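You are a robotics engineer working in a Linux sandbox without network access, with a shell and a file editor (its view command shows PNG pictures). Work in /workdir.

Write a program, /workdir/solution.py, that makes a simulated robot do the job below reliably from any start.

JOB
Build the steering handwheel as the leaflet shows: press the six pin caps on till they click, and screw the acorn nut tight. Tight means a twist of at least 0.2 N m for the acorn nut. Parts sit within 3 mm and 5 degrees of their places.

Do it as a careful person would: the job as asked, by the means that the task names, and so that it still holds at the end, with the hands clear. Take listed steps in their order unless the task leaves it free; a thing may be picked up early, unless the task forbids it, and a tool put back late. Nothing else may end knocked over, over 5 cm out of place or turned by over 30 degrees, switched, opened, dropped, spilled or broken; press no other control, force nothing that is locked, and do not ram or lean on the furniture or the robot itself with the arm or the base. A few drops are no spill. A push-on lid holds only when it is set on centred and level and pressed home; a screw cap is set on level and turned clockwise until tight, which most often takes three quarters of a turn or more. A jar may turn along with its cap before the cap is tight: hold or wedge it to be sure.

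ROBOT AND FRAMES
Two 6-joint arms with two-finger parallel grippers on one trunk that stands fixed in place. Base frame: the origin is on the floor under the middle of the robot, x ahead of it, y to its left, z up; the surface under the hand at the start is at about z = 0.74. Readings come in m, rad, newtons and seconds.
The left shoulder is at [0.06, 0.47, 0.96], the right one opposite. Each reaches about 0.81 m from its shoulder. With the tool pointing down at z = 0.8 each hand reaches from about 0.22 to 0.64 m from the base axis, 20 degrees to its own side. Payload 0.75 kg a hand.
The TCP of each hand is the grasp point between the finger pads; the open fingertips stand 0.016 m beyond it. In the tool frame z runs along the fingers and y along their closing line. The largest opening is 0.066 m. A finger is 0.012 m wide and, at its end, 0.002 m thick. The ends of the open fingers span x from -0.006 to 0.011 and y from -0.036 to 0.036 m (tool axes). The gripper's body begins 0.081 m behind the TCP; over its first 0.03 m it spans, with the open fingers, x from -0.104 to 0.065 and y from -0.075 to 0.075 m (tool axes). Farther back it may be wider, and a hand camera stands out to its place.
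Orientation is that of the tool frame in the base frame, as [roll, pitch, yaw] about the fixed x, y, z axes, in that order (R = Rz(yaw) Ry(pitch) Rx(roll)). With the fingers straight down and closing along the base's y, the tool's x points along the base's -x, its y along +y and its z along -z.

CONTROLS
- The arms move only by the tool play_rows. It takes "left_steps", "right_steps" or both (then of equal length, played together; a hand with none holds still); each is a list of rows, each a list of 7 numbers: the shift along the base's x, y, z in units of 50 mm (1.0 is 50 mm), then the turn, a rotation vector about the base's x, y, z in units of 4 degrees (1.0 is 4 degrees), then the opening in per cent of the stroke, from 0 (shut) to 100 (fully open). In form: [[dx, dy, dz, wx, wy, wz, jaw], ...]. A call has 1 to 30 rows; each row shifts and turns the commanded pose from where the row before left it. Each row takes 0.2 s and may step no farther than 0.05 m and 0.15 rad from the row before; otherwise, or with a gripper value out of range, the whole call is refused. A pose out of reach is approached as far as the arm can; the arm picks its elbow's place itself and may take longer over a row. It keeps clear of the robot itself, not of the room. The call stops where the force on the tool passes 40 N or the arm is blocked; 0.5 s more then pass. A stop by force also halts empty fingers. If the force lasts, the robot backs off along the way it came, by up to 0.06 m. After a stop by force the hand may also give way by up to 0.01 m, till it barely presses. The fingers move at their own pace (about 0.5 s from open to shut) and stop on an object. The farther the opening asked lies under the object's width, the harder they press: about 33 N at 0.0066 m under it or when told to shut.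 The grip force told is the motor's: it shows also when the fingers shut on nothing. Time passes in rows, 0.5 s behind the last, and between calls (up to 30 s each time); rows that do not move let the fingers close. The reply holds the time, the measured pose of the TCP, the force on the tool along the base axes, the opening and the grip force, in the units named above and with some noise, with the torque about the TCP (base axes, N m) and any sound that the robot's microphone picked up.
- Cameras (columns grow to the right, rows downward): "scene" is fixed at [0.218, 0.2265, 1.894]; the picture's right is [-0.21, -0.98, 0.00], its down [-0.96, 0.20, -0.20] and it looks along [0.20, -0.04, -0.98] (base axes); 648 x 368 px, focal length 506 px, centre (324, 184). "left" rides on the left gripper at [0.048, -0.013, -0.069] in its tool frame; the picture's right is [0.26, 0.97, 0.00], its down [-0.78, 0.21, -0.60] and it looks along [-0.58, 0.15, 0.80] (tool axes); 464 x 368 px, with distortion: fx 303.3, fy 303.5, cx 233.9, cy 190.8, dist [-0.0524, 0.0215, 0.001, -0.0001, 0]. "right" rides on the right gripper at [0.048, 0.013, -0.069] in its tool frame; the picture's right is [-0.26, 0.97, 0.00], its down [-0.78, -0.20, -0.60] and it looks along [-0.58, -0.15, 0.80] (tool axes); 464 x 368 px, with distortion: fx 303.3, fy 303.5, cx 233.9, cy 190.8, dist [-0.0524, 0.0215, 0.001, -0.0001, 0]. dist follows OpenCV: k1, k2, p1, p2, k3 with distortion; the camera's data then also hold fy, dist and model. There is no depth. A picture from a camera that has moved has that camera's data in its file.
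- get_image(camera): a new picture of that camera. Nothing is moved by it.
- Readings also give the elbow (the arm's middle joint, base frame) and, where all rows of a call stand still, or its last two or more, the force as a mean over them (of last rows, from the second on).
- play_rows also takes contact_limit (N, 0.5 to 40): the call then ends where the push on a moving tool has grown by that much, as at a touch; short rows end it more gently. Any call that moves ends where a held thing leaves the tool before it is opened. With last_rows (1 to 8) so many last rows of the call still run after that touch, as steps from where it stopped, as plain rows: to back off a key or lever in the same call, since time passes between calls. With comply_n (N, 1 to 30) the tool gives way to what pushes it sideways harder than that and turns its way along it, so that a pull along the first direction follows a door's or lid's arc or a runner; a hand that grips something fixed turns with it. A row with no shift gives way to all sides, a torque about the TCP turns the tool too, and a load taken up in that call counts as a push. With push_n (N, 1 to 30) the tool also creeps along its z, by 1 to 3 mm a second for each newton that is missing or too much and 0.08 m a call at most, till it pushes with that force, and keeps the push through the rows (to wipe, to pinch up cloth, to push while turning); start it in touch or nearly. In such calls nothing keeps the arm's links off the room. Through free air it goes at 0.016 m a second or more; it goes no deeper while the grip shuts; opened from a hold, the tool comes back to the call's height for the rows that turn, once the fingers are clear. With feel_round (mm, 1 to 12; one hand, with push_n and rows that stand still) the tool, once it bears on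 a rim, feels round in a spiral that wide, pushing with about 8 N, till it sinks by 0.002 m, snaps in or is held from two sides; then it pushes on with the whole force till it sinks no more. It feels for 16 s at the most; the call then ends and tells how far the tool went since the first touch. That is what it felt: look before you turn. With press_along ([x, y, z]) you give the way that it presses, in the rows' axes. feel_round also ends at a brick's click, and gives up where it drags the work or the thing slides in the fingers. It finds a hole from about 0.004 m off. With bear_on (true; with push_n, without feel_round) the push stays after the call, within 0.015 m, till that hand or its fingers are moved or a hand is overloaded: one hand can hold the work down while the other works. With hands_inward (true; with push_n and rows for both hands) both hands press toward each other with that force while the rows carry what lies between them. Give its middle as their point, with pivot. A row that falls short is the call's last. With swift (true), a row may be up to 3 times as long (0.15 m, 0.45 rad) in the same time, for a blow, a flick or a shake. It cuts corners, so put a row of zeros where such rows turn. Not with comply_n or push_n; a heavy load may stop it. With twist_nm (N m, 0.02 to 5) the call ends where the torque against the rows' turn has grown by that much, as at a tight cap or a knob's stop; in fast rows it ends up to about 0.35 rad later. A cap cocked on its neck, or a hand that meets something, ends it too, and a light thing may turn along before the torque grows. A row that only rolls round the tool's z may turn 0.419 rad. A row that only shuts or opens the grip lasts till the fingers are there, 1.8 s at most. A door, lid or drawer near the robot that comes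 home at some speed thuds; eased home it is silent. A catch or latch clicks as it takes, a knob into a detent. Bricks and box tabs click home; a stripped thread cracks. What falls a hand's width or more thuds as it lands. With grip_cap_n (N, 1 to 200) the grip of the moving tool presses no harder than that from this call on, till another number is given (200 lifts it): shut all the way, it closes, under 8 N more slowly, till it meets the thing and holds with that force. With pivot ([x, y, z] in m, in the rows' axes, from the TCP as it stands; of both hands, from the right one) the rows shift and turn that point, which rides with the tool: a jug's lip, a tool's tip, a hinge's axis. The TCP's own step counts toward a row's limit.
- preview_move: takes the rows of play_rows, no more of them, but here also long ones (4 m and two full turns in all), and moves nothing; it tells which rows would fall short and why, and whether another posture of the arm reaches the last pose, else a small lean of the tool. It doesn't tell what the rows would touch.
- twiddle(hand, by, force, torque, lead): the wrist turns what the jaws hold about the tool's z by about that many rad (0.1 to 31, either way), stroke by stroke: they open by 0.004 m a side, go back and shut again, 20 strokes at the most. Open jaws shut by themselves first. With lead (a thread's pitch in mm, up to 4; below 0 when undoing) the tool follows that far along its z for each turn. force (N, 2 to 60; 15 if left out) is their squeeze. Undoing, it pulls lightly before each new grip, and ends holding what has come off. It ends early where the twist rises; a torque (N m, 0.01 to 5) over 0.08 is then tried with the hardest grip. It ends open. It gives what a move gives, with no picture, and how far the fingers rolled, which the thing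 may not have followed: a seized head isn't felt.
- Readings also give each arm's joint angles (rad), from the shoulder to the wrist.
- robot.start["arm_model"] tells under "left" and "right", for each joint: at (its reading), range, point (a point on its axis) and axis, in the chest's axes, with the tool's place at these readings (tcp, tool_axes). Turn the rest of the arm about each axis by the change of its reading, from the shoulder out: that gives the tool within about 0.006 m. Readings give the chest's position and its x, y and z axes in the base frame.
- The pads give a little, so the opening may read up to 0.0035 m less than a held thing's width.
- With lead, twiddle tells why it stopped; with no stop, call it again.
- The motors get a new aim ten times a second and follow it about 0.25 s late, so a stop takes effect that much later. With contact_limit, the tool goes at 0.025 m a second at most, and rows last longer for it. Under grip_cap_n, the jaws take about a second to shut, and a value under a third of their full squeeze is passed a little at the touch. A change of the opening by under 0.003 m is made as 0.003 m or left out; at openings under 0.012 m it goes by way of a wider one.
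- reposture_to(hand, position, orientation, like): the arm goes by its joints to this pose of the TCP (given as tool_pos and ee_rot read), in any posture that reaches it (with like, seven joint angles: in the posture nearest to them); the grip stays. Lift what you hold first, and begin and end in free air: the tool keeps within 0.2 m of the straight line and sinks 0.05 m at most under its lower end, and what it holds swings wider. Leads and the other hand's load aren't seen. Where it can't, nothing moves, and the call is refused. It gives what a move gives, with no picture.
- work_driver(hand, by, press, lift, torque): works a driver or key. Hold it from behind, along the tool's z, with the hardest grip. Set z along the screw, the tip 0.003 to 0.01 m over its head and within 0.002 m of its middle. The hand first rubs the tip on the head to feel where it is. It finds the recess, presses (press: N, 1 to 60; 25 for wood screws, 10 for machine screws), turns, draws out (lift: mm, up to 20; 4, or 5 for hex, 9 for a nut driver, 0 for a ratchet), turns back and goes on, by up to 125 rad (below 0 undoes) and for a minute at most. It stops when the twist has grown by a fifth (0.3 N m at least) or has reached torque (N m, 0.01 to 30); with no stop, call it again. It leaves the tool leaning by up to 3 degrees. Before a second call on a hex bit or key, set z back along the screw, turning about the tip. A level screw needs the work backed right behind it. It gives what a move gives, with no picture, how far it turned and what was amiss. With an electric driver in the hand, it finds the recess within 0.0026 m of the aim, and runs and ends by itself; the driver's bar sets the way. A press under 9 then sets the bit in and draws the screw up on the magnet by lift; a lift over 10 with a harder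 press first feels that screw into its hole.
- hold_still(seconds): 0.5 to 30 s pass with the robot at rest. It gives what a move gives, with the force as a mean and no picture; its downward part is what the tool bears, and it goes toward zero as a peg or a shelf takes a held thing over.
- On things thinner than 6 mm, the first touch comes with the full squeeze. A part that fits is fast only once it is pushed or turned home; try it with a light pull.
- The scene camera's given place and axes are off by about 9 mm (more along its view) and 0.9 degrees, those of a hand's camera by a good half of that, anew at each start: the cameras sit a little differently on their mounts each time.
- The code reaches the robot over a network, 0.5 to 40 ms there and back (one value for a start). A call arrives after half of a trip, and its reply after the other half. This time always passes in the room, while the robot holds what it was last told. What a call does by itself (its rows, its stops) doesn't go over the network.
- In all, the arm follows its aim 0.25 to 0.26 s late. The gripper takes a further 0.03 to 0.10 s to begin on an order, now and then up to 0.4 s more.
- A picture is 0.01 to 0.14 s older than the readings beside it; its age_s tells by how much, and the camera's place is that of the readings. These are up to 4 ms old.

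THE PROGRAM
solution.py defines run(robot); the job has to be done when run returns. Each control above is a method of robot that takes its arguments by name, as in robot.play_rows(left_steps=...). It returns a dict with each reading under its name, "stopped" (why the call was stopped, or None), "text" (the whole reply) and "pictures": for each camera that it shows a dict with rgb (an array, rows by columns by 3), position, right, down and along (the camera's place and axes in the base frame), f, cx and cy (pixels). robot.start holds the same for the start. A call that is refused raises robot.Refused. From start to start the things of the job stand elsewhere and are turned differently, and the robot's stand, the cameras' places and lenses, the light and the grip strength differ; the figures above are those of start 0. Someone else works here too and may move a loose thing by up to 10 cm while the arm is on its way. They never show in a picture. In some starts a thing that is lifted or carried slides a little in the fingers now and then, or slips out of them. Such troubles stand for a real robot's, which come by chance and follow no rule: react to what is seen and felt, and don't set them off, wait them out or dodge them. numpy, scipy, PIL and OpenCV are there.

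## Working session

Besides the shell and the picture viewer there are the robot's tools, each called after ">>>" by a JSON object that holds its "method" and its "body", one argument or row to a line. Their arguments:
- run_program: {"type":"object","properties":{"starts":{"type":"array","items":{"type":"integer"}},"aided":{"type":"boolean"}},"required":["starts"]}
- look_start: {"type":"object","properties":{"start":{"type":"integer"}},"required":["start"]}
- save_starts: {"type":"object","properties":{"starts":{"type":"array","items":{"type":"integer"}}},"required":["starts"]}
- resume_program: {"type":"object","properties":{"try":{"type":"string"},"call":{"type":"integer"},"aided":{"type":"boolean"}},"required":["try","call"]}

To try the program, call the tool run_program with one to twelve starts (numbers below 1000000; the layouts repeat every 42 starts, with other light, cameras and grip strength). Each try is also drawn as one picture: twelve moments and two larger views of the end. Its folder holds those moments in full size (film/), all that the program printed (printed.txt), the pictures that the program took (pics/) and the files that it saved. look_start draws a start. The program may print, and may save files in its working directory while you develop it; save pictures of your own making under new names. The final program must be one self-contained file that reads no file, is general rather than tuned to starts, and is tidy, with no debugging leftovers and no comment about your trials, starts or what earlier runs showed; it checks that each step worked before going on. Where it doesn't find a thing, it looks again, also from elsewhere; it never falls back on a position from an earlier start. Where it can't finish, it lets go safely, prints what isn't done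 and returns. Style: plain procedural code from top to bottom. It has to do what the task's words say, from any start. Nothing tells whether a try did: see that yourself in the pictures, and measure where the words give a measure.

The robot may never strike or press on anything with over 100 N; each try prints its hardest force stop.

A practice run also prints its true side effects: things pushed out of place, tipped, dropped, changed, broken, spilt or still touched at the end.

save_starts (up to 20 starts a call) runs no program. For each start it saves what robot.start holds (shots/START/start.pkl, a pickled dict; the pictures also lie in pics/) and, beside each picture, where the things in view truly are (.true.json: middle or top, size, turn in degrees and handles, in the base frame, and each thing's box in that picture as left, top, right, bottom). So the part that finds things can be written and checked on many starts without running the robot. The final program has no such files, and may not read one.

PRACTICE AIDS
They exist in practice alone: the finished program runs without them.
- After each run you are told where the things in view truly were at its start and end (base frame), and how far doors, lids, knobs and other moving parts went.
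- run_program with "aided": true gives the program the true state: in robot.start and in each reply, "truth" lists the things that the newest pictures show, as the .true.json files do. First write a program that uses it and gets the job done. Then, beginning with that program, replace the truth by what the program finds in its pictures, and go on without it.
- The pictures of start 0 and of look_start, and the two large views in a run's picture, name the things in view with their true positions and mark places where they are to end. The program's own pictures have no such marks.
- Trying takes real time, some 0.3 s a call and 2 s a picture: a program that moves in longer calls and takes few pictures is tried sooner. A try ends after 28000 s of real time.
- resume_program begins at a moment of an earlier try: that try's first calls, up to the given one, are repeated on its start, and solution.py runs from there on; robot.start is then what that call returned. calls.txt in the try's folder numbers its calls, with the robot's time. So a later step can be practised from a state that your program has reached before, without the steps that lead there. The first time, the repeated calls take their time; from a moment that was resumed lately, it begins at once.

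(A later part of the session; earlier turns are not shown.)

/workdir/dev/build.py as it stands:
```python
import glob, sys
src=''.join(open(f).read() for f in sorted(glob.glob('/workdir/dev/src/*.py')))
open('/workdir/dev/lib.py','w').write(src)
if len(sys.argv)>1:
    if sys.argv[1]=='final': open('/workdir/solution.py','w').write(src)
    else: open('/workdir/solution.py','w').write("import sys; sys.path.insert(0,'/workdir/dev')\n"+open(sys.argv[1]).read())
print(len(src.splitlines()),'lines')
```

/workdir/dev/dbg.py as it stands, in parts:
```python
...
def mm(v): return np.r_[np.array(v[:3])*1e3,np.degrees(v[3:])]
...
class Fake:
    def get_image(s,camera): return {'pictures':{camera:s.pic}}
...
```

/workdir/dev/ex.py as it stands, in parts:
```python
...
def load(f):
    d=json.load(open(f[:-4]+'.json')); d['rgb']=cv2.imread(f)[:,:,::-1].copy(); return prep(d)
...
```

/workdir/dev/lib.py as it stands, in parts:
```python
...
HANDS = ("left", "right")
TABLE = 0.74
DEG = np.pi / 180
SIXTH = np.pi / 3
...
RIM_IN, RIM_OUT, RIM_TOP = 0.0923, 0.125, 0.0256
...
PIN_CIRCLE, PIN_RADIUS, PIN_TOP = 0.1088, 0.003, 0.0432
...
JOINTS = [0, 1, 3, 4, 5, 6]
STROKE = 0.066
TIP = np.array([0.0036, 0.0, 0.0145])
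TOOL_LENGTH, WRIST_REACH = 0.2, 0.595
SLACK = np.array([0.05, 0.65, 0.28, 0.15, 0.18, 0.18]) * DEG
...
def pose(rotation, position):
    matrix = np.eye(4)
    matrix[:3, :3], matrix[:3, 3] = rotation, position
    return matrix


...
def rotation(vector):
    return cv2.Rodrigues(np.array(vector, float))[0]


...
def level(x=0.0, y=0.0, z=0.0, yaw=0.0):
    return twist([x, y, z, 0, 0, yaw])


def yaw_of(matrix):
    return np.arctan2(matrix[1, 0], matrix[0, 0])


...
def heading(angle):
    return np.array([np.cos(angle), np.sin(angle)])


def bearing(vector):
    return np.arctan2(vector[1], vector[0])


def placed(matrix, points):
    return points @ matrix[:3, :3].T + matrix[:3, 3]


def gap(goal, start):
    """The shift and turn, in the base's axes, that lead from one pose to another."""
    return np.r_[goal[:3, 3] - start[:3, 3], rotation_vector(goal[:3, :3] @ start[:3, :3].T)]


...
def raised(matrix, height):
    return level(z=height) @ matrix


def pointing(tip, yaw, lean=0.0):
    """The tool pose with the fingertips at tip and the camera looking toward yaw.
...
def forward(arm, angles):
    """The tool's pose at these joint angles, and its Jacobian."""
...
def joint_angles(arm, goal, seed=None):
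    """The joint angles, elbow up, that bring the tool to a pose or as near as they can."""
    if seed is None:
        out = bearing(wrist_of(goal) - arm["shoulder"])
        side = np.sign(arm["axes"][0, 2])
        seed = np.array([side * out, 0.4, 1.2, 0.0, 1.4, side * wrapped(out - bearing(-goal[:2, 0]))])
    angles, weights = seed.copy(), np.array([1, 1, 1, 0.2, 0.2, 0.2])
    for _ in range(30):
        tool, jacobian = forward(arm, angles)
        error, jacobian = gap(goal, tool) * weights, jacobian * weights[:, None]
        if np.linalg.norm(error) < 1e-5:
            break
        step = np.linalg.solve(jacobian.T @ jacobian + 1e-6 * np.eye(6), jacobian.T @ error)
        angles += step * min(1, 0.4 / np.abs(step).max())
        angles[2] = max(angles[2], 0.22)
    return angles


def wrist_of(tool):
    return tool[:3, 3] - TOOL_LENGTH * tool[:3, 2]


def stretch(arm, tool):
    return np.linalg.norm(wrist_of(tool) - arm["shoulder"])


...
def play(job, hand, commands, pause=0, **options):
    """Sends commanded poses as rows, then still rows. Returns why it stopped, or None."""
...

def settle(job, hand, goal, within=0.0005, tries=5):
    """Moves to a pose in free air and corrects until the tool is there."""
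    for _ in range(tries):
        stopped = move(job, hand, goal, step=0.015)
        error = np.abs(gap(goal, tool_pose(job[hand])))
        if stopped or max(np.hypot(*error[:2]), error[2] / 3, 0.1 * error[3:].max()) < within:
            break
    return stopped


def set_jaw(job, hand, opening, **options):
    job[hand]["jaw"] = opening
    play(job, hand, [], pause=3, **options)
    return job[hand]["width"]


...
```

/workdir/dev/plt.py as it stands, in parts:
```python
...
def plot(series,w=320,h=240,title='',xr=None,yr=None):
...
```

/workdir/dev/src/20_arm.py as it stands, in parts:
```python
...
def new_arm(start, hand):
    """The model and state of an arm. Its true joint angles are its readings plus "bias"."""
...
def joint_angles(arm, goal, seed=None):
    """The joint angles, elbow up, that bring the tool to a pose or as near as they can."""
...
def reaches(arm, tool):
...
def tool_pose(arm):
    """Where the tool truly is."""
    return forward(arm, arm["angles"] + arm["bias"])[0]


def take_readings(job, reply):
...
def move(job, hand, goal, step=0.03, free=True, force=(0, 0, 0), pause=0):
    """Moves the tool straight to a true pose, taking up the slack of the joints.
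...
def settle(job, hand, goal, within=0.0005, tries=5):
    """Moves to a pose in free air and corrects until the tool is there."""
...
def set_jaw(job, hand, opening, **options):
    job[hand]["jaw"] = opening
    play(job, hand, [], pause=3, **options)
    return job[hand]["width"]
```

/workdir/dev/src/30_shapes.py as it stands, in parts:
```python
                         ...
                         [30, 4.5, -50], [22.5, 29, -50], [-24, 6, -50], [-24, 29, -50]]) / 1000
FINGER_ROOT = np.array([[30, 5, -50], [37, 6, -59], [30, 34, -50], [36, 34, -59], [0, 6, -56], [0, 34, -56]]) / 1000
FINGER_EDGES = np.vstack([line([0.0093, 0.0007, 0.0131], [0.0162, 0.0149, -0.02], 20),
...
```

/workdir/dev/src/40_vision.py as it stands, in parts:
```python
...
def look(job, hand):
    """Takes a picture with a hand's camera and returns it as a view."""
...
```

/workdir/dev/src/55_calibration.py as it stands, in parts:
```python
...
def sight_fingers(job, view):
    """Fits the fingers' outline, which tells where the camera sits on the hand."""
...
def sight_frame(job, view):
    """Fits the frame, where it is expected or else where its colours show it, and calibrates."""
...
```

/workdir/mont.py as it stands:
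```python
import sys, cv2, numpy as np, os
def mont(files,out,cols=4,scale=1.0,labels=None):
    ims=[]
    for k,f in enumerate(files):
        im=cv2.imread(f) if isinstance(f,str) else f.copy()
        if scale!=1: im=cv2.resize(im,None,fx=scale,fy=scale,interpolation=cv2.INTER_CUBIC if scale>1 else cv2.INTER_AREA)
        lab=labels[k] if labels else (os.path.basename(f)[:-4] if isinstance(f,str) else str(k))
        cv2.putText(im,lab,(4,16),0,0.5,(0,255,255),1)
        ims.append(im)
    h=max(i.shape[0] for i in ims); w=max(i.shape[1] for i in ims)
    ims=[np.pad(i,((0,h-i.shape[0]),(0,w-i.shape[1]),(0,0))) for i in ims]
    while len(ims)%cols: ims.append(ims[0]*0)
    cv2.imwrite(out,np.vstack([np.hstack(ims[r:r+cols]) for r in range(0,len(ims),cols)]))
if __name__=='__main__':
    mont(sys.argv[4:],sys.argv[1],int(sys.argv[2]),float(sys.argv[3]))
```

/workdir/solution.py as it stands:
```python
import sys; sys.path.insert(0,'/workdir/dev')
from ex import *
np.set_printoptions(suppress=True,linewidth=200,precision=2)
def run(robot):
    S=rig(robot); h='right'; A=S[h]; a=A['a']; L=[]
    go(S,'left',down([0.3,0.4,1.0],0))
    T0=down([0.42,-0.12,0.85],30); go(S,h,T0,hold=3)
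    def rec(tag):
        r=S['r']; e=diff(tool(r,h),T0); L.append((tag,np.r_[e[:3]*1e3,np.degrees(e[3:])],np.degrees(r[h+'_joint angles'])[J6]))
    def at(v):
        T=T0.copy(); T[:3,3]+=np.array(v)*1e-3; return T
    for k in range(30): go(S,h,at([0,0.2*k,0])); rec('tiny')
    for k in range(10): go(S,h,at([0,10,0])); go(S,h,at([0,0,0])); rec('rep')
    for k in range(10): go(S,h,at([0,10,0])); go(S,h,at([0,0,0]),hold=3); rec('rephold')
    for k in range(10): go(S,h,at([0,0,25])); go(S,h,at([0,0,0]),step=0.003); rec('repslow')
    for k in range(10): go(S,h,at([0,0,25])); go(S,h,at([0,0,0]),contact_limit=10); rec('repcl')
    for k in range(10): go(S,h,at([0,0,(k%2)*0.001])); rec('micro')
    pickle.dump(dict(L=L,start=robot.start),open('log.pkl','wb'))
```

View /workdir/tmp/a.png

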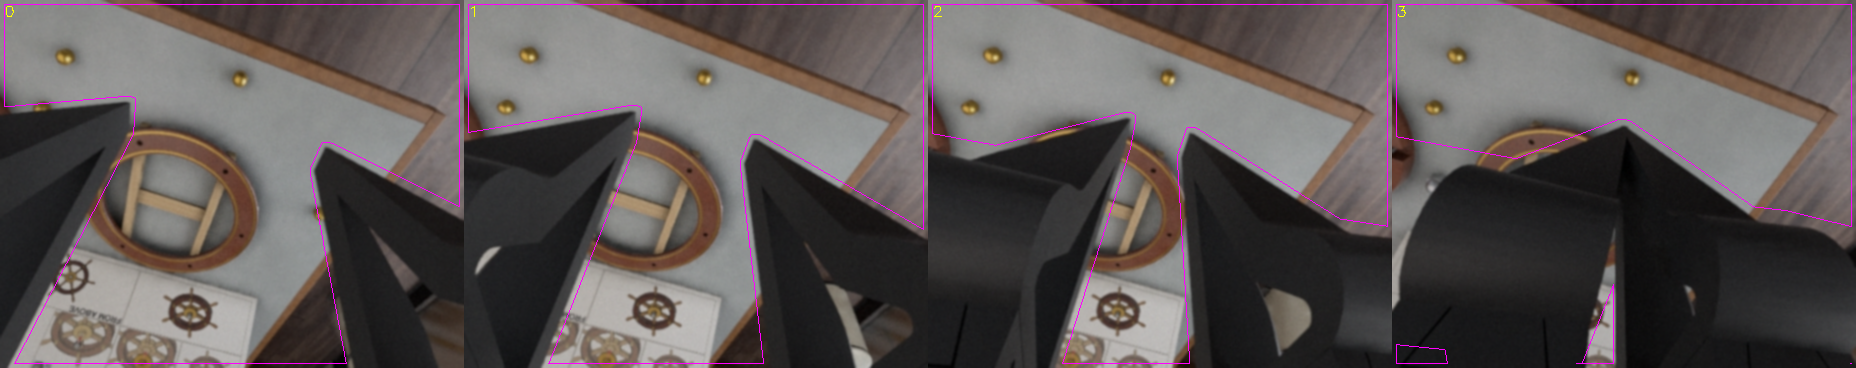

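```bash
cd /workdir/dev; sed -i 's/\[30, 34, -50\], \[36, 34, -59\], \[0, 6, -56\], \[0, 34, -56\]/[30, 34, -50], [36, 34, -59], [0, 6, -60], [0, 60, -56]/' src/30_shapes.py
cat >> src/20_arm.py <<'E'


def tip_of(tool):
    return placed(tool, TIP)


def travel(job, hand, goal, height=0.075):
    """Goes to a pose with the fingertips at least this high over the table on the way."""
    start = tool_pose(job[hand])
    lifts = [max(0.0, TABLE + height - tip_of(tool)[2]) for tool in (start, goal)]
    path = [goal]
    if np.linalg.norm(gap(goal, start) * [1, 1, 0, 0.1, 0.1, 0.1]) > 0.015:
        path = [raised(tool, lift) for tool, lift in zip((start, goal), lifts) if lift > 0.004] + path
    for waypoint in path:
        stopped = move(job, hand, waypoint, step=0.035)
        if stopped:
            return stopped
    return None


def park(job, hand):
    """Takes a hand out of the other's way."""
    tip = job[hand]["shoulder"] * [1, 0.9, 0] + [0.24, 0, TABLE + 0.24]
    if np.linalg.norm(tip_of(tool_pose(job[hand])) - tip) > 0.04:
        travel(job, hand, pointing(tip, 0.0), 0.1)


def other(hand):
    return HANDS[1 - HANDS.index(hand)]
E
cat >> src/55_calibration.py <<'E'


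def viewpoint(target, distance, yaw, lean=0.0, roll=0.0):
    """The tool pose from which the camera shows a point between the open fingertips."""
    axes = pointing(np.zeros(3), yaw, lean)[:3, :3] @ rotation([roll, 0, 0])
    return pose(axes, np.array(target) - axes @ ([0.048, 0, -0.069] + distance * np.array([-0.5, 0, 0.866])))


def varied_viewpoints(job, hand, count):
    """Views of the frame in postures as unlike each other as the arm can reach."""
    arm, chance = job[hand], np.random.default_rng(len(job["sightings"]))
    middle, options = job["places"][-1][:3, 3] + [0, 0, 0.02], []
    for _ in range(400):
        tool = viewpoint(middle + np.r_[chance.normal(size=2) * 0.02, 0], chance.uniform(0.17, 0.3),
                         chance.uniform(-np.pi, np.pi), chance.uniform(-18, 25) * DEG, chance.uniform(-15, 15) * DEG)
        if tip_of(tool)[2] > TABLE + 0.085 and 0.24 < tool[0, 3] < middle[0] + 0.03 and reaches(arm, tool):
            options.append((tool, joint_angles(arm, tool)))
    taken, chosen = [s["angles"] for s in job["sightings"] if s["hand"] == hand], []
    while options and len(chosen) < count:
        apart = [min(np.linalg.norm((angles - old) * [2, 2, 2, 3, 2, 0.6]) for old in taken) for _, angles in options]
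        chosen.append(options.pop(int(np.argmax(apart))))
        taken.append(chosen[-1][1])
    return [tool for tool, _ in sorted(chosen, key=lambda option: option[1][5])]


def study_frame(job, hand, count):
    """Looks at the bare frame from several sides. Returns how many views showed it."""
    park(job, other(hand))
    shown = 0
    for tool in varied_viewpoints(job, hand, count):
        travel(job, hand, tool, 0.09)
        shown += sight_frame(job, look(job, hand))
    return shown


def calibrate_arm(job, hand):
    """Finds the fingers and the frame in a hand's camera and calibrates the arm by them."""
    arm, sideways = job[hand], np.sign(job[hand]["shoulder"][1])
    park(job, other(hand))
    spots = [(0.52, 0.0), (0.48, -0.15), (0.48, 0.15), (0.42, -0.3), (0.42, 0.3), (0.4, 0.0)]
    fingers = False
    for spot in [place[:2, 3] for place in job["places"]] + spots:
        views = [viewpoint(np.r_[spot, TABLE], 0.36, bearing(spot - arm["shoulder"][:2]), lean * DEG)
                 for lean in (0, 10, 20, 30)]
        travel(job, hand, next((tool for tool in views if reaches(arm, tool)), views[-1]), 0.15)
        if not fingers:
            for opening in (STROKE, 0.04, 0.053, STROKE):
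                set_jaw(job, hand, opening)
                fingers = sight_fingers(job, look(job, hand)) or fingers
        if fingers and sight_frame(job, look(job, hand)) and study_frame(job, hand, 7) >= 3:
            return True
    return False
E
sed -i 's/    arm, sideways = job\[hand\], np.sign(job\[hand\]\["shoulder"\]\[1\])/    arm = job[hand]/' src/55_calibration.py
cat >> dbg.py <<'E'
def new_job(robot):
    job={'robot':robot,'sightings':[],'places':[],**{h:new_arm(robot.start,h) for h in HANDS}}
    take_readings(job,robot.start); return job
def save(job,name):
    pickle.dump({k:v for k,v in job.items() if k!='robot'},open(name,'wb'))
def restore(robot,name):
    job=pickle.load(open(name,'rb')); job['robot']=robot; take_readings(job,robot.start); return job
def truth(job,cam='scene'):
    return job['robot'].get_image(camera=cam)['truth']
def say(job,h,goal,tag=''):
    r=job['reply']; print(tag,'err',mm(gap(tool_pose(job[h]),goal)),'F',r.get(h+'_mean force',r[h+'_ft_force']),'w',r[h+'_width'],r['stopped'] or '',r.get('sound',''))
E
cat > p1.py <<'E'
from dbg import *
def run(robot):
    job=new_job(robot)
    for h in('right','left'): print(h,calibrate_arm(job,h),len(job['sightings']),job['reply']['time'])
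    park(job,'left'); save(job,'job1.pkl')
    W=job['places'][0]; h='right'; arm=job[h]; print(W[:2,3])
    # servo precision
    rng=np.random.default_rng(0); log=[]
    for k in range(8):
        p=np.r_[W[:2,3]+[-.09,-.03]+rng.normal(size=2)*.03,TABLE+.06]; g=pointing(p,rng.uniform(-1,2),(k%2)*20*DEG)
        if not reaches(arm,g): continue
        travel(job,h,raised(g,.015)); o=[]
        for i in range(5):
            move(job,h,raised(g,.015),step=.015); o.append(mm(gap(tool_pose(arm),raised(g,.015))))
        move(job,h,g,step=.005); o.append(mm(gap(tool_pose(arm),g))); o=np.array(o)
        print('xy',np.hypot(o[:,0],o[:,1]),'z',o[:,2].round(1),'rot',np.abs(o[:,3:]).max(1))
    # press on the rim top
    a=bearing(arm['shoulder'][:2]-W[:2,3]); a=yaw_of(W)+SIXTH*round((a-yaw_of(W)-SIXTH/2)/SIXTH)+SIXTH/2
    p=np.r_[W[:2,3]+PIN_CIRCLE*heading(a),TABLE+RIM_TOP]; g=pointing(p,a+np.pi)
    travel(job,h,raised(g,.012)); set_jaw(job,h,0); settle(job,h,raised(g,.008))
    for F in (0,0,4,8,12,16,20,24,28,20,10,0):
        move(job,h,g,step=.004,free=False,force=(0,0,-F),pause=3); say(job,h,g,'F%d'%F)
        log.append(dict(F=F,cmd=arm['command'],droop=arm['droop'],q=arm['angles'],slack=arm['slack'],r=job['reply']))
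    pickle.dump(log,open('press.pkl','wb'))
    move(job,h,raised(g,.03)); set_jaw(job,h,.05)
    # slide
    yaw=a+np.pi/2 if reaches(arm,pointing(p,a+np.pi/2)) else a-np.pi/2
    g=pointing(p-[0,0,.014],yaw); travel(job,h,raised(g,.04)); settle(job,h,raised(g,.02)); move(job,h,g,step=.008); say(job,h,g,'down')
    set_jaw(job,h,0); say(job,h,g,'shut'); print(job['reply']['text'][-300:])
    for k in range(1,5):
        g2=level(-.02*k,0,0)@g; move(job,h,g2,step=.008,free=False,pause=3); say(job,h,g2,'slide')
    set_jaw(job,h,.05); say(job,h,g2,'open'); move(job,h,raised(tool_pose(arm),.08))
E
python build.py p1.py
```

```text
838 lines
```

>>> {"method": "run_program", "body": {
  "starts": [0],
  "aided": true
}}

```text
start 0: the program ran to its end; ended at 155 s after 106 calls; force stops 15, the hardest at 55 N; side effects: none; picture: runs/008_start0/film.png
truly, at the start (base frame, m): wheel frame middle [0.475, 0.12, 0.767], turned -90.0 degrees; wheel spoke middle [0.338, -0.21, 0.749], turned -93.0 degrees; wheel spoke middle [0.395, -0.245, 0.749], turned -103.0 degrees; wheel spoke middle [0.477, -0.23, 0.749], turned -90.0 degrees; wheel spoke middle [0.29, -0.23, 0.749], turned 94.0 degrees; wheel spoke middle [0.535, -0.055, 0.749], turned 2.0 degrees; wheel spoke middle [0.569, -0.175, 0.749], turned -103.0 degrees; face ring middle [0.474, 0.505, 0.758], turned -67.0 degrees; hub plate middle [0.332, -0.05, 0.748], turned -90.0 degrees; pin cap middle [0.432, 0.275, 0.748], turned 133.0 degrees; pin cap middle [0.308, 0.274, 0.748], turned 156.0 degrees; pin cap middle [0.276, 0.466, 0.748], turned 170.0 degrees; pin cap middle [0.636, 0.194, 0.748], turned -97.0 degrees; pin cap middle [0.477, 0.277, 0.748], turned -50.0 degrees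; pin cap middle [0.376, 0.291, 0.748], turned -129.0 degrees; acorn nut middle [0.686, 0.156, 0.753], turned -103.0 degrees
truly, at the end (base frame, m): wheel frame middle [0.48, 0.128, 0.767], turned -91.0 degrees; wheel spoke middle [0.338, -0.21, 0.749], turned -93.0 degrees; wheel spoke middle [0.395, -0.245, 0.749], turned -103.0 degrees; wheel spoke middle [0.477, -0.23, 0.749], turned -90.0 degrees; wheel spoke middle [0.29, -0.23, 0.749], turned 94.0 degrees; wheel spoke middle [0.535, -0.055, 0.749], turned 2.0 degrees; wheel spoke middle [0.569, -0.175, 0.749], turned -103.0 degrees; face ring middle [0.474, 0.505, 0.758], turned -67.0 degrees; hub plate middle [0.355, -0.042, 0.748], turned -93.0 degrees; pin cap middle [0.432, 0.275, 0.748], turned 133.0 degrees; pin cap middle [0.308, 0.274, 0.748], turned 156.0 degrees; pin cap middle [0.276, 0.466, 0.748], turned 170.0 degrees; pin cap middle [0.636, 0.194, 0.748], turned -97.0 degrees; pin cap middle [0.477, 0.277, 0.748], turned -50.0 degrees; pin cap middle [0.376, 0.291, 0.748], turned -129.0 degrees; acorn nut middle [0.686, 0.156, 0.753], turned -103.0 degrees
 pose is now the measured one 
F20 err [-72.8  -72.58 -21.67 -17.61  11.33  -2.38] F [2.5, 2.6, 4.9] w 0.0293 stopped in row 8 (right hand): the force on the tool passed its limit at 46 N (the readings are from after the stop); the commanded pose is now the measured one 
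F24 err [-72.79 -72.56 -21.67 -17.35  11.11  -2.49] F [3.0, 3.9, 5.0] w 0.0293 stopped in row 8 (right hand): the force on the tool passed its limit at 43 N (the readings are from after the stop); the commanded pose is now the measured one 
F28 err [-72.79 -72.46 -21.67 -17.3   11.09  -2.61] F [2.8, 4.1, 4.8] w 0.0293 stopped in row 8 (right hand): the force on the tool passed its limit at 47 N (the readings are from after the stop); the commanded pose is now the measured one 
F20 err [-72.69 -72.36 -21.67 -17.34  11.13  -2.66] F [2.1, 4.1, 5.7] w 0.0293 stopped in row 8 (right hand): the force on the tool passed its limit at 43 N (the readings are from after the stop); the commanded pose is now the measured one 
F10 err [-72.6  -72.07 -21.67 -17.39  11.06  -2.75] F [3.3, 4.3, 5.5] w 0.0293 stopped in row 10 (right hand): the force on the tool passed its limit at 44 N (the readings are from after the stop); the commanded pose is now the measured one 
F0 err [-72.21 -71.8  -21.77 -17.56  11.22  -2.91] F [1.8, 4.6, 5.7] w 0.0293 stopped in row 12 (right hand): the force on the tool passed its limit at 45 N (the readings are from after the stop); the commanded pose is now the measured one 
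down err [-43.69 -79.67   0.33 -15.53  11.97 -13.14] F [3.1, 3.0, 5.0] w 0.0498 stopped in row 6 (right hand): the force on the tool passed its limit at 44 N (the readings are from after the stop); the commanded pose is now the measured one 
shut err [-44.78 -81.26  -0.47 -15.95  12.18 -13.16] F [0.29, 0.43, 0.28] w 0.0  
ngles: [0.915, 1.152, 0.0, 0.668, 0.026, 1.669, -1.403]
right_elbow: [0.2418, -0.2339, 1.028]
right joints allow a turn about the tool's z of: [4.363, -1.571]
chest position: [-0.0, -0.0001, 0.9599]
chest axes: [[1.0, 0.0, 0.0], [0.0, 1.0, 0.0], [0.0, 0.0, 1.0]]
stops so far: 15, the hardest at 55 N
slide err [ 1.72 -5.07 -3.52 -0.4   0.15 -0.26] F [-1.57, -3.22, 6.52] w 0.0  
slide err [ -1.34  -4.93 -10.21  -1.11   0.98  -0.31] F [3.93, 6.06, -1.59] w 0.0  
slide err [-0.72 -5.23 -9.32 -0.91  0.48 -0.24] F [3.32, 5.42, -1.11] w 0.0  
slide err [-0.19 -4.43 -8.72 -1.23  0.75 -0.15] F [3.07, 4.97, -1.86] w 0.0  
open err [-1.18 -5.1  -7.11 -1.07  0.78 -0.27] F [0.9, 1.7, -1.33] w 0.0505
```

```bash
cd /workdir; cut -c1-200 runs/008_start0/printed.txt | head -16; sed -n '60,85p' runs/008_start0/calls.txt | cut -c1-160
```

```text
right True 12 25.8
left True 24 67.9
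[0.48 0.12]
xy [0.41 1.12 1.06 0.21 0.41 1.1 ] z [-7.3 -2.5  1.9  1.2 -0.9  7.4] rot [0.22 0.22 0.19 0.18 0.24 0.26]
xy [1.84 0.77 1.81 1.34 0.73 0.4 ] z [-0.   4.2  3.1 -0.3 -0.7  0.9] rot [0.18 0.23 0.62 0.36 0.21 0.24]
xy [0.47 0.74 0.92 2.88 0.89 0.48] z [-0.6  1.5 -5.7  2.7 -2.6  6.7] rot [0.19 0.22 0.22 0.52 0.26 0.23]
F0 err [-73.51 -73.4  -21.45 -17.75  12.3   -1.45] F [2.0, 4.9, 5.9] w 0.0293 stopped in row 11 (right hand): the force on the tool passed its limit at 44 N (the readings are from after the stop); the
F0 err [-73.31 -73.1  -21.56 -17.73  12.12  -1.59] F [2.2, 2.4, 5.4] w 0.0293 stopped in row 11 (right hand): the force on the tool passed its limit at 51 N (the readings are from after the stop); the
F4 err [-73.31 -73.09 -21.56 -17.67  11.92  -1.79] F [1.2, 1.8, 2.7] w 0.0293 stopped in row 11 (right hand): the force on the tool passed its limit at 51 N (the readings are from after the stop); the
F8 err [-73.01 -72.89 -21.57 -17.76  11.6   -1.9 ] F [1.1, 2.0, 4.5] w 0.0293 stopped in row 10 (right hand): the force on the tool passed its limit at 52 N (the readings are from after the stop); the
F12 err [-73.01 -72.8  -21.66 -17.74  11.64  -2.13] F [2.9, 3.9, 5.4] w 0.0293 stopped in row 9 (right hand): the force on the tool passed its limit at 46 N (the readings are from after the stop); the
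F16 err [-72.9  -72.68 -21.67 -17.56  11.4   -2.23] F [1.5, 3.1, 5.1] w 0.0293 stopped in row 9 (right hand): the force on the tool passed its limit at 47 N (the readings are from after the stop); the
F20 err [-72.8  -72.58 -21.67 -17.61  11.33  -2.38] F [2.5, 2.6, 4.9] w 0.0293 stopped in row 8 (right hand): the force on the tool passed its limit at 46 N (the readings are from after the stop); the
F24 err [-72.79 -72.56 -21.67 -17.35  11.11  -2.49] F [3.0, 3.9, 5.0] w 0.0293 stopped in row 8 (right hand): the force on the tool passed its limit at 43 N (the readings are from after the stop); the
F28 err [-72.79 -72.46 -21.67 -17.3   11.09  -2.61] F [2.8, 4.1, 4.8] w 0.0293 stopped in row 8 (right hand): the force on the tool passed its limit at 47 N (the readings are from after the stop); the
F20 err [-72.69 -72.36 -21.67 -17.34  11.13  -2.66] F [2.1, 4.1, 5.7] w 0.0293 stopped in row 8 (right hand): the force on the tool passed its limit at 43 N (the readings are from after the stop); the
60 82.6 s play_rows
61 85.5 s play_rows
62 86.2 s play_rows
63 87.1 s play_rows
64 87.8 s play_rows
65 88.5 s play_rows
66 89.2 s play_rows
67 90.3 s play_rows
68 91.1 s play_rows
69 92.6 s play_rows
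70 93.3 s play_rows
71 94.0 s play_rows
72 94.8 s play_rows
73 95.5 s play_rows
74 96.3 s play_rows
75 97.4 s play_rows
76 98.5 s play_rows
77 100.7 s play_rows
78 101.4 s play_rows
79 102.7 s play_rows
80 103.8 s play_rows
81 106.5 s play_rows
82 109.2 s play_rows
83 111.8 s play_rows
84 114.2 s play_rows
85 116.5 s play_rows
```

View /workdir/runs/008_start0/film.png

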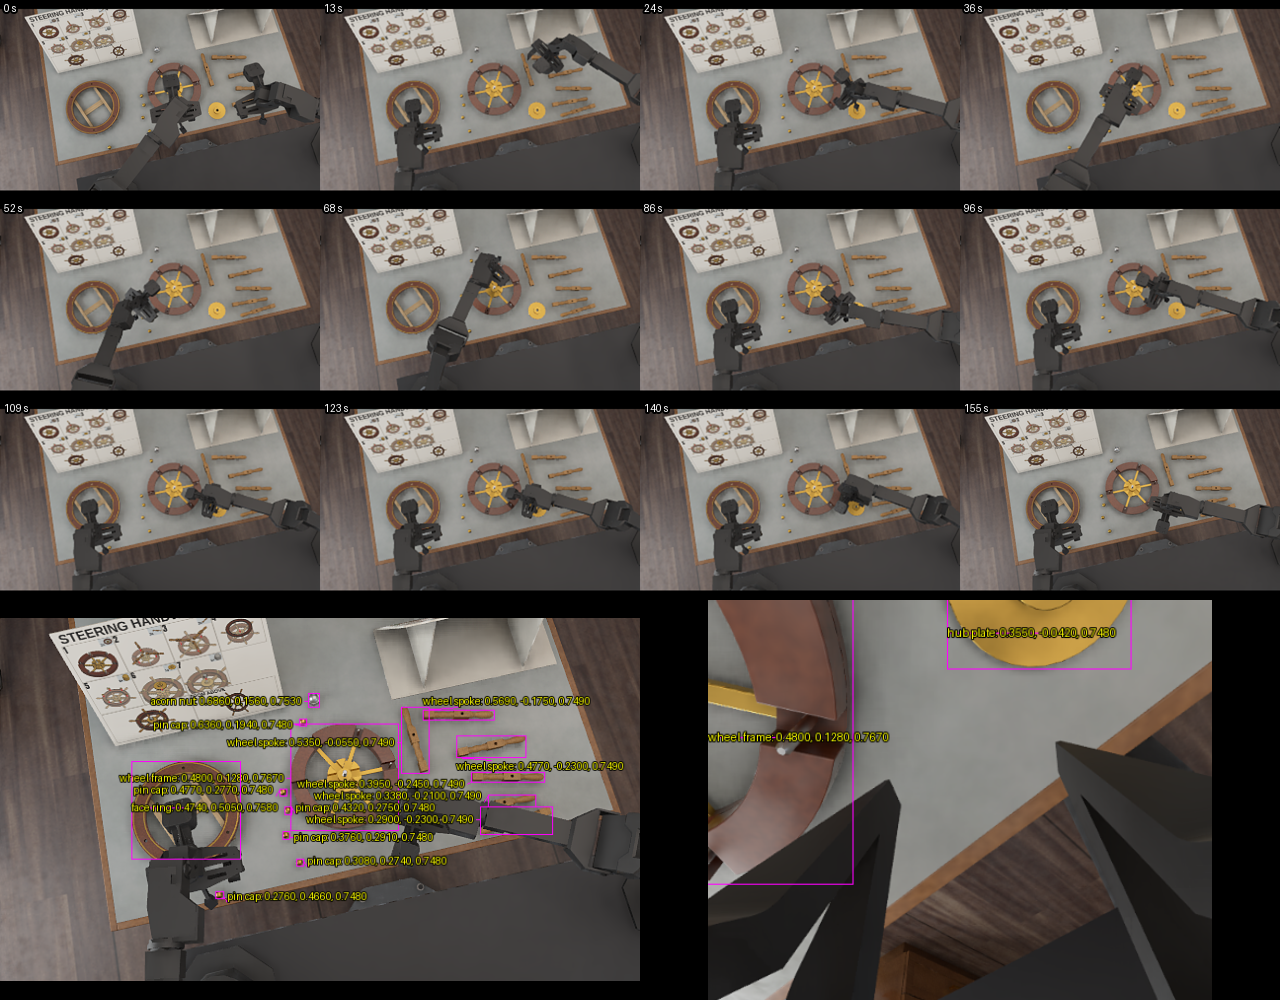

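```bash
cd /workdir/dev; python - <<'E'
s=open('src/20_arm.py').read()
s=s.replace('''    """The joint angles, elbow up, that bring the tool to a pose or as near as they can."""
    if seed is None:''','''    """The joint angles, elbow up, that bring the tool to a pose, drawn back if it is too far."""
    beyond = max(0.0, 1 - FULL_REACH / stretch(arm, goal))
    goal = level(*beyond * (arm["shoulder"] - wrist_of(goal))) @ goal
    if seed is None:''')
old=s[s.index('def settle('):s.index('def set_jaw(')]
new='''def trimmed(arm, goal, drop):
    """The pose, lower than now by drop, that is nearest over a goal by the waist and wrist alone.

    The shoulder and elbow have too much friction for small corrections.
    """
    angles = joint_angles(arm, raised(tool_pose(arm), -drop), arm["angles"] + arm["bias"])
    tool, jacobian = forward(arm, angles)
    weights, light = np.array([1, 1, 0, 0.03, 0.03, 0.1]), [0, 3, 4, 5]
    angles[light] += np.linalg.lstsq(jacobian[:, light] * weights[:, None], gap(goal, tool) * weights, rcond=None)[0]
    return forward(arm, angles)[0]


def descend(job, hand, goal, within=0.0005):
    """Comes down to a pose in free air, correcting on the way and never turning back."""
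    arm = job[hand]
    for _ in range(9):
        error = gap(tool_pose(arm), goal)
        if error[2] < 0.0009 and max(np.hypot(*error[:2]), 0.12 * abs(error[5])) < within:
            break
        drop = 0.0 if error[2] < 0.0009 else max(0.7 * error[2], error[2] - 0.004) if error[2] > 0.002 else error[2]
        stopped = move(job, hand, trimmed(arm, goal, drop), step=0.004)
        if stopped:
            return stopped
    return None


'''
s=s.replace(old,new)
open('src/20_arm.py','w').write(s)
s=open('src/00_head.py').read()
s=s.replace('TOOL_LENGTH, WRIST_REACH = 0.2, 0.595','TOOL_LENGTH, WRIST_REACH, FULL_REACH = 0.2, 0.595, 0.604')
open('src/00_head.py','w').write(s)
E
cat > p1.py <<'E'
from dbg import *
import lib
def run(robot):
    job=new_job(robot)
    for h in('right','left'): print(h,calibrate_arm(job,h),len(job['sightings']),job['reply']['time'])
    park(job,'left'); save(job,'job1.pkl')
    W=job['places'][0]; h='right'; arm=job[h]; print(W[:2,3],stretch(arm,arm['home']))
    rng=np.random.default_rng(0); log=[]; o=[]; m0=lib.move
    def m(*a,**k):
        r=m0(*a,**k); o.append(mm(gap(tool_pose(arm),g))); return r
    for k in range(8):
        p=np.r_[arm['shoulder'][:2]+(.59-.01*k+.06*(k%2))*heading(.8),TABLE+.06]; g=pointing(p,rng.uniform(0,1.5),(k%2)*20*DEG)
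        if not reaches(arm,g): continue
        travel(job,h,raised(g,.025)); o.clear(); lib.move=m; descend(job,h,g); move(job,h,trimmed(arm,g,.004),step=.002);o.append(mm(gap(tool_pose(arm),g))); lib.move=m0; O=np.array(o)
        print('xy',np.hypot(O[:,0],O[:,1]),'z',O[:,2].round(1),'rot',O[-2,3:])
    a=bearing(arm['shoulder'][:2]-W[:2,3]); a=yaw_of(W)+SIXTH*round((a-yaw_of(W)-SIXTH/2)/SIXTH)+SIXTH/2
    p=np.r_[W[:2,3]+PIN_CIRCLE*heading(a),TABLE+RIM_TOP]; g=pointing(p,a+np.pi); assert reaches(arm,g)
    travel(job,h,raised(g,.03)); set_jaw(job,h,0); descend(job,h,raised(g,.005))
    for F in (0,2,4,8,12,16,20,24,12,0):
        move(job,h,g,step=.004,free=False,force=(0,0,-F),pause=3); say(job,h,g,'F%d'%F)
        log.append(dict(F=F,cmd=arm['command'],droop=arm['droop'],q=arm['angles'],slack=arm['slack'],r=job['reply']))
    pickle.dump(log,open('press.pkl','wb'))
    move(job,h,raised(g,.03)); set_jaw(job,h,.05)
    yaw=a+np.pi/2 if reaches(arm,pointing(p,a+np.pi/2)) else a-np.pi/2
    g=pointing(p-[0,0,.014],yaw); travel(job,h,raised(g,.04)); descend(job,h,g,.001); say(job,h,g,'down')
    set_jaw(job,h,0); say(job,h,g,'shut')
    for k in range(1,5):
        g2=level(-.015*k,0,0)@g; move(job,h,g2,step=.008,free=False,pause=3); say(job,h,g2,'slide')
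    set_jaw(job,h,.05); say(job,h,g2,'open'); move(job,h,raised(tool_pose(arm),.08))
E
python build.py p1.py
```

```text
856 lines
```

>>> {"method": "run_program", "body": {
  "starts": [1],
  "aided": true
}}

```text
start 1: the program ran to its end; ended at 178 s after 144 calls; force stops 2, the hardest at 51 N; side effects: none; picture: runs/009_start1/film.png
truly, at the start (base frame, m): wheel frame middle [0.475, -0.08, 0.767], turned -90.0 degrees; wheel spoke middle [0.385, -0.423, 0.749], turned -89.0 degrees; wheel spoke middle [0.301, -0.405, 0.749], turned 82.0 degrees; wheel spoke middle [0.42, -0.446, 0.749], turned -90.0 degrees; wheel spoke middle [0.48, -0.377, 0.749], turned -88.0 degrees; wheel spoke middle [0.537, -0.372, 0.749], turned -92.0 degrees; wheel spoke middle [0.593, -0.418, 0.749], turned -81.0 degrees; face ring middle [0.496, 0.237, 0.758], turned -89.0 degrees; hub plate middle [0.322, -0.262, 0.748], turned -91.0 degrees; pin cap middle [0.464, 0.082, 0.748], turned 47.0 degrees; pin cap middle [0.453, 0.439, 0.748], turned -80.0 degrees; pin cap middle [0.327, 0.333, 0.748], turned -135.0 degrees; pin cap middle [0.322, 0.438, 0.748], turned 44.0 degrees; pin cap middle [0.323, 0.214, 0.748], turned 68.0 degrees; pin cap middle [0.307, -0.047, 0.748], turned -30.0 degrees; acorn nut middle [0.315, 0.066, 0.753], turned -111.0 degrees
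truly, at the end (base frame, m): wheel frame middle [0.429, -0.092, 0.767], turned -94.0 degrees; wheel spoke middle [0.385, -0.423, 0.749], turned -89.0 degrees; wheel spoke middle [0.301, -0.405, 0.749], turned 82.0 degrees; wheel spoke middle [0.42, -0.446, 0.749], turned -90.0 degrees; wheel spoke middle [0.48, -0.377, 0.749], turned -88.0 degrees; wheel spoke middle [0.537, -0.372, 0.749], turned -92.0 degrees; wheel spoke middle [0.593, -0.418, 0.749], turned -81.0 degrees; face ring middle [0.496, 0.237, 0.758], turned -89.0 degrees; hub plate middle [0.322, -0.262, 0.748], turned -91.0 degrees; pin cap middle [0.464, 0.082, 0.748], turned 47.0 degrees; pin cap middle [0.453, 0.439, 0.748], turned -80.0 degrees; pin cap middle [0.327, 0.333, 0.748], turned -135.0 degrees; pin cap middle [0.322, 0.438, 0.748], turned 44.0 degrees; pin cap middle [0.323, 0.214, 0.748], turned 68.0 degrees; pin cap middle [0.306, -0.047, 0.748], turned -32.0 degrees; acorn nut middle [0.315, 0.066, 0.753], turned -111.0 degrees
right True 12 39.5
left True 24 69.3
[ 0.47 -0.08] 0.4782425803343885
xy [1.22 1.49 1.96 0.43 0.84] z [ 5.   2.8 -2.6 -2.4 -3.1] rot [ 0.21 -0.14  0.23]
xy [1.73 0.98 0.81 0.59 0.52 0.47 0.96] z [ 9.6  1.5 -0.6 -5.  -5.  -5.  -5.2] rot [ 0.46 -0.36  0.18]
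xy [3.06 1.42 0.6  1.05 1.31 0.89 1.14 1.11 0.71 0.64] z [10.8  0.8  0.1 -0.8 -1.1 -0.6 -0.9 -1.6 -1.6 -5.2] rot [-0.1  -0.09  0.28]
xy [2.41 0.18 0.18 0.9 ] z [ 9.3  1.6  0.2 -4.8] rot [ 0.11  0.22 -0.07]
xy [0.23 1.73 0.78 1.46 0.36 0.78] z [11.1  1.9  0.7 -2.3 -1.8 -5.8] rot [ 0.47 -0.39  0.02]
xy [0.47 2.4  0.54 0.31 0.93] z [ 9.1  1.9  0.3 -1.1 -3.8] rot [ 0.68 -0.68  0.02]
xy [2.31 0.61 2.7  0.61 1.49 0.67 0.47 0.36 2.21 2.43] z [ 8.8  2.4 -0.  -1.5 -1.4 -1.7 -1.4 -1.6 -3.  -2.2] rot [-0.64  0.57  0.44]
F0 err [-1.16  0.36  0.63  0.34  0.07 -0.06] F [-2.27, -1.82, 0.84] w 0.0  
F2 err [-0.9   0.51  0.3   0.15  0.45 -0.43] F [-3.07, -3.08, 7.1] w 0.0  
F4 err [-1.    0.51  0.3   0.14  0.45 -0.43] F [1.15, 0.39, 10.24] w 0.0  
F8 err [-1.06  0.45  0.33  0.32  0.07 -0.34] F [3.88, 3.31, 12.17] w 0.0  
F12 err [-1.15  0.67 -0.17  0.54  0.09 -0.23] F [3.38, 2.13, 22.91] w 0.0  
F16 err [-1.25  0.74 -0.37  0.27  0.1  -0.29] F [3.31, 2.75, 28.48] w 0.0  
F20 err [-2.6   0.57  0.53  0.32  0.62 -0.25] F [6.47, 4.46, 37.11] w 0.0 stopped in row 4 (right hand): the force on the tool passed its limit at 42 N (the readings are from after the stop); the commanded pose is now the measured one 
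F24 err [-2.06  0.88  0.55  0.34  0.2  -0.16] F [1.6, 0.6, 42.16] w 0.0 stopped in row 4 (right hand): the force on the tool passed its limit at 51 N (the readings are from after the stop); the commanded pose is now the measured one 
F12 err [-1.68  0.97 -0.03  0.14  0.32 -0.15] F [-0.73, -0.2, 26.31] w 0.0  
F0 err [ 0.14  2.32  0.34  0.11  0.14 -0.04] F [-4.48, -3.27, 6.7] w 0.0  
down err [-0.35 -0.55  0.33  0.35  0.22 -0.05] F [-0.4, 0.7, 0.6] w 0.0496  
shut err [ 0.49  0.08  0.07  0.47 -0.13 -0.05] F [-0.09, 0.3, 4.26] w 0.0323  
slide err [ 5.3  -2.61 -0.41 -0.02 -0.73 -1.2 ] F [5.08, 2.69, -2.81] w 0.0323  
slide err [ 6.77 -5.1  -0.71  0.04 -0.34 -2.33] F [4.99, 2.04, -3.39] w 0.0323  
slide err [ 7.03 -6.55 -1.01  0.17 -0.54 -2.66] F [5.16, 1.84, -3.85] w 0.0323  
slide err [ 8.07 -6.25 -1.05  0.07 -0.38 -2.7 ] F [4.56, 1.08, -4.32] w 0.0323  
open err [ 1.94  0.65  0.33  0.07 -0.5   0.06] F [2.24, 1.56, -2.25] w 0.0503
```

```bash
cd /workdir; cut -c1-200 runs/009_start1/printed.txt | head -16
```

```text
right True 12 39.5
left True 24 69.3
[ 0.47 -0.08] 0.4782425803343885
xy [1.22 1.49 1.96 0.43 0.84] z [ 5.   2.8 -2.6 -2.4 -3.1] rot [ 0.21 -0.14  0.23]
xy [1.73 0.98 0.81 0.59 0.52 0.47 0.96] z [ 9.6  1.5 -0.6 -5.  -5.  -5.  -5.2] rot [ 0.46 -0.36  0.18]
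xy [3.06 1.42 0.6  1.05 1.31 0.89 1.14 1.11 0.71 0.64] z [10.8  0.8  0.1 -0.8 -1.1 -0.6 -0.9 -1.6 -1.6 -5.2] rot [-0.1  -0.09  0.28]
xy [2.41 0.18 0.18 0.9 ] z [ 9.3  1.6  0.2 -4.8] rot [ 0.11  0.22 -0.07]
xy [0.23 1.73 0.78 1.46 0.36 0.78] z [11.1  1.9  0.7 -2.3 -1.8 -5.8] rot [ 0.47 -0.39  0.02]
xy [0.47 2.4  0.54 0.31 0.93] z [ 9.1  1.9  0.3 -1.1 -3.8] rot [ 0.68 -0.68  0.02]
xy [2.31 0.61 2.7  0.61 1.49 0.67 0.47 0.36 2.21 2.43] z [ 8.8  2.4 -0.  -1.5 -1.4 -1.7 -1.4 -1.6 -3.  -2.2] rot [-0.64  0.57  0.44]
F0 err [-1.16  0.36  0.63  0.34  0.07 -0.06] F [-2.27, -1.82, 0.84] w 0.0  
F2 err [-0.9   0.51  0.3   0.15  0.45 -0.43] F [-3.07, -3.08, 7.1] w 0.0  
F4 err [-1.    0.51  0.3   0.14  0.45 -0.43] F [1.15, 0.39, 10.24] w 0.0  
F8 err [-1.06  0.45  0.33  0.32  0.07 -0.34] F [3.88, 3.31, 12.17] w 0.0  
F12 err [-1.15  0.67 -0.17  0.54  0.09 -0.23] F [3.38, 2.13, 22.91] w 0.0  
F16 err [-1.25  0.74 -0.37  0.27  0.1  -0.29] F [3.31, 2.75, 28.48] w 0.0  
```

```bash
cd /workdir/dev; cat > p2.py <<'E'
from dbg import *
def run(robot):
    job=new_job(robot); h='right'; arm=job[h]; park(job,'left')
    g=pointing(np.r_[arm['shoulder'][:2]+.56*heading(.8),TABLE+.09],.5); travel(job,h,raised(g,.03)); move(job,h,g,pause=3)
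    q=joint_angles(arm,arm['command'],arm['angles']); log=[]
    for j,d in ((0,.06),(1,.22),(2,.15),(3,.1),(4,.1),(5,.1)):
        for s in [1]*14+[-1]*22+[1]*8:
            q=q.copy(); q[j]+=s*d*DEG; play(job,h,[forward(arm,q)[0]]); log.append((j,q,arm['angles'],np.array(job['reply'][h+'_joint angles'])[JOINTS]))
    pickle.dump(log,open('log.pkl','wb'))
E
python build.py p2.py; cat plt.py | head -30
```

```text
856 lines
import numpy as np, cv2
def plot(series,w=320,h=240,title='',xr=None,yr=None):
    im=np.full((h,w,3),255,np.uint8)
    X=np.concatenate([np.asarray(s[0],float) for s in series]);Y=np.concatenate([np.asarray(s[1],float) for s in series])
    x0,x1=xr or (X.min(),X.max());y0,y1=yr or (Y.min(),Y.max())
    f=lambda x,y:np.c_[10+(np.asarray(x)-x0)/(x1-x0+1e-12)*(w-20),h-10-(np.asarray(y)-y0)/(y1-y0+1e-12)*(h-40)].astype(np.int32)
    cv2.polylines(im,[f([x0,x1],[0,0])],False,(200,200,200)); cv2.polylines(im,[f([0,0],[y0,y1])],False,(200,200,200))
    for s,c in zip(series,[(200,0,0),(0,0,200),(0,150,0),(0,0,0),(200,0,200),(0,150,200)]*3):
        p=f(s[0],s[1]); cv2.polylines(im,[p],False,c)
        for u in p: cv2.circle(im,tuple(u),2,c,-1)
    cv2.putText(im,f'{title} x[{x0:.3g},{x1:.3g}] y[{y0:.3g},{y1:.3g}]',(3,14),0,0.42,(0,0,0))
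    return im
```

>>> {"method": "run_program", "body": {
  "starts": [1],
  "aided": true
}}

```text
start 1: the program ran to its end; ended at 196 s after 267 calls; force stops 0; side effects: none; picture: runs/010_start1/film.png
truly, at the start (base frame, m): wheel frame middle [0.475, -0.08, 0.767], turned -90.0 degrees; wheel spoke middle [0.385, -0.423, 0.749], turned -89.0 degrees; wheel spoke middle [0.301, -0.405, 0.749], turned 82.0 degrees; wheel spoke middle [0.42, -0.446, 0.749], turned -90.0 degrees; wheel spoke middle [0.48, -0.377, 0.749], turned -88.0 degrees; wheel spoke middle [0.537, -0.372, 0.749], turned -92.0 degrees; wheel spoke middle [0.593, -0.418, 0.749], turned -81.0 degrees; face ring middle [0.496, 0.237, 0.758], turned -89.0 degrees; hub plate middle [0.322, -0.262, 0.748], turned -91.0 degrees; pin cap middle [0.464, 0.082, 0.748], turned 47.0 degrees; pin cap middle [0.453, 0.439, 0.748], turned -80.0 degrees; pin cap middle [0.327, 0.333, 0.748], turned -135.0 degrees; pin cap middle [0.322, 0.438, 0.748], turned 44.0 degrees; pin cap middle [0.323, 0.214, 0.748], turned 68.0 degrees; pin cap middle [0.307, -0.047, 0.748], turned -30.0 degrees; acorn nut middle [0.315, 0.066, 0.753], turned -111.0 degrees
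truly, at the end (base frame, m): wheel frame middle [0.475, -0.08, 0.767], turned -90.0 degrees; wheel spoke middle [0.385, -0.423, 0.749], turned -89.0 degrees; wheel spoke middle [0.301, -0.405, 0.749], turned 82.0 degrees; wheel spoke middle [0.42, -0.446, 0.749], turned -90.0 degrees; wheel spoke middle [0.48, -0.377, 0.749], turned -88.0 degrees; wheel spoke middle [0.537, -0.372, 0.749], turned -92.0 degrees; wheel spoke middle [0.593, -0.418, 0.749], turned -81.0 degrees; face ring middle [0.496, 0.237, 0.758], turned -89.0 degrees; hub plate middle [0.322, -0.262, 0.748], turned -91.0 degrees; pin cap middle [0.464, 0.082, 0.748], turned 47.0 degrees; pin cap middle [0.453, 0.439, 0.748], turned -80.0 degrees; pin cap middle [0.327, 0.333, 0.748], turned -135.0 degrees; pin cap middle [0.322, 0.438, 0.748], turned 44.0 degrees; pin cap middle [0.323, 0.214, 0.748], turned 68.0 degrees; pin cap middle [0.307, -0.047, 0.748], turned -30.0 degrees; acorn nut middle [0.315, 0.066, 0.753], turned -111.0 degrees
```

```bash
cd /workdir/dev; cat > t21.py <<'E'
from dbg import *
from plt import plot
L=pickle.load(open('/workdir/runs/010_start1/log.pkl','rb'))
J=np.array([l[0] for l in L]); C=np.degrees([l[1] for l in L]); Q=np.degrees([l[2] for l in L]); E=np.degrees([l[3] for l in L])
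ims=[]
for j in range(6):
    k=J==j; ims.append(plot([(C[k,j]-C[k,j][0],Q[k,j]-Q[k,j][0]),(C[k,j]-C[k,j][0],E[k,j]-Q[k,j][0])],400,300,'j%d'%j))
for j in range(6): ims.append(plot([(np.arange(len(L)),E[:,j]-E[0,j]),(np.arange(len(L)),C[:,j]-C[0,j])],400,300,'t j%d'%j))
mont(ims,'/workdir/tmp/a.png',3,labels=['']*12)
E
python t21.py
```

```text
(no output)
```

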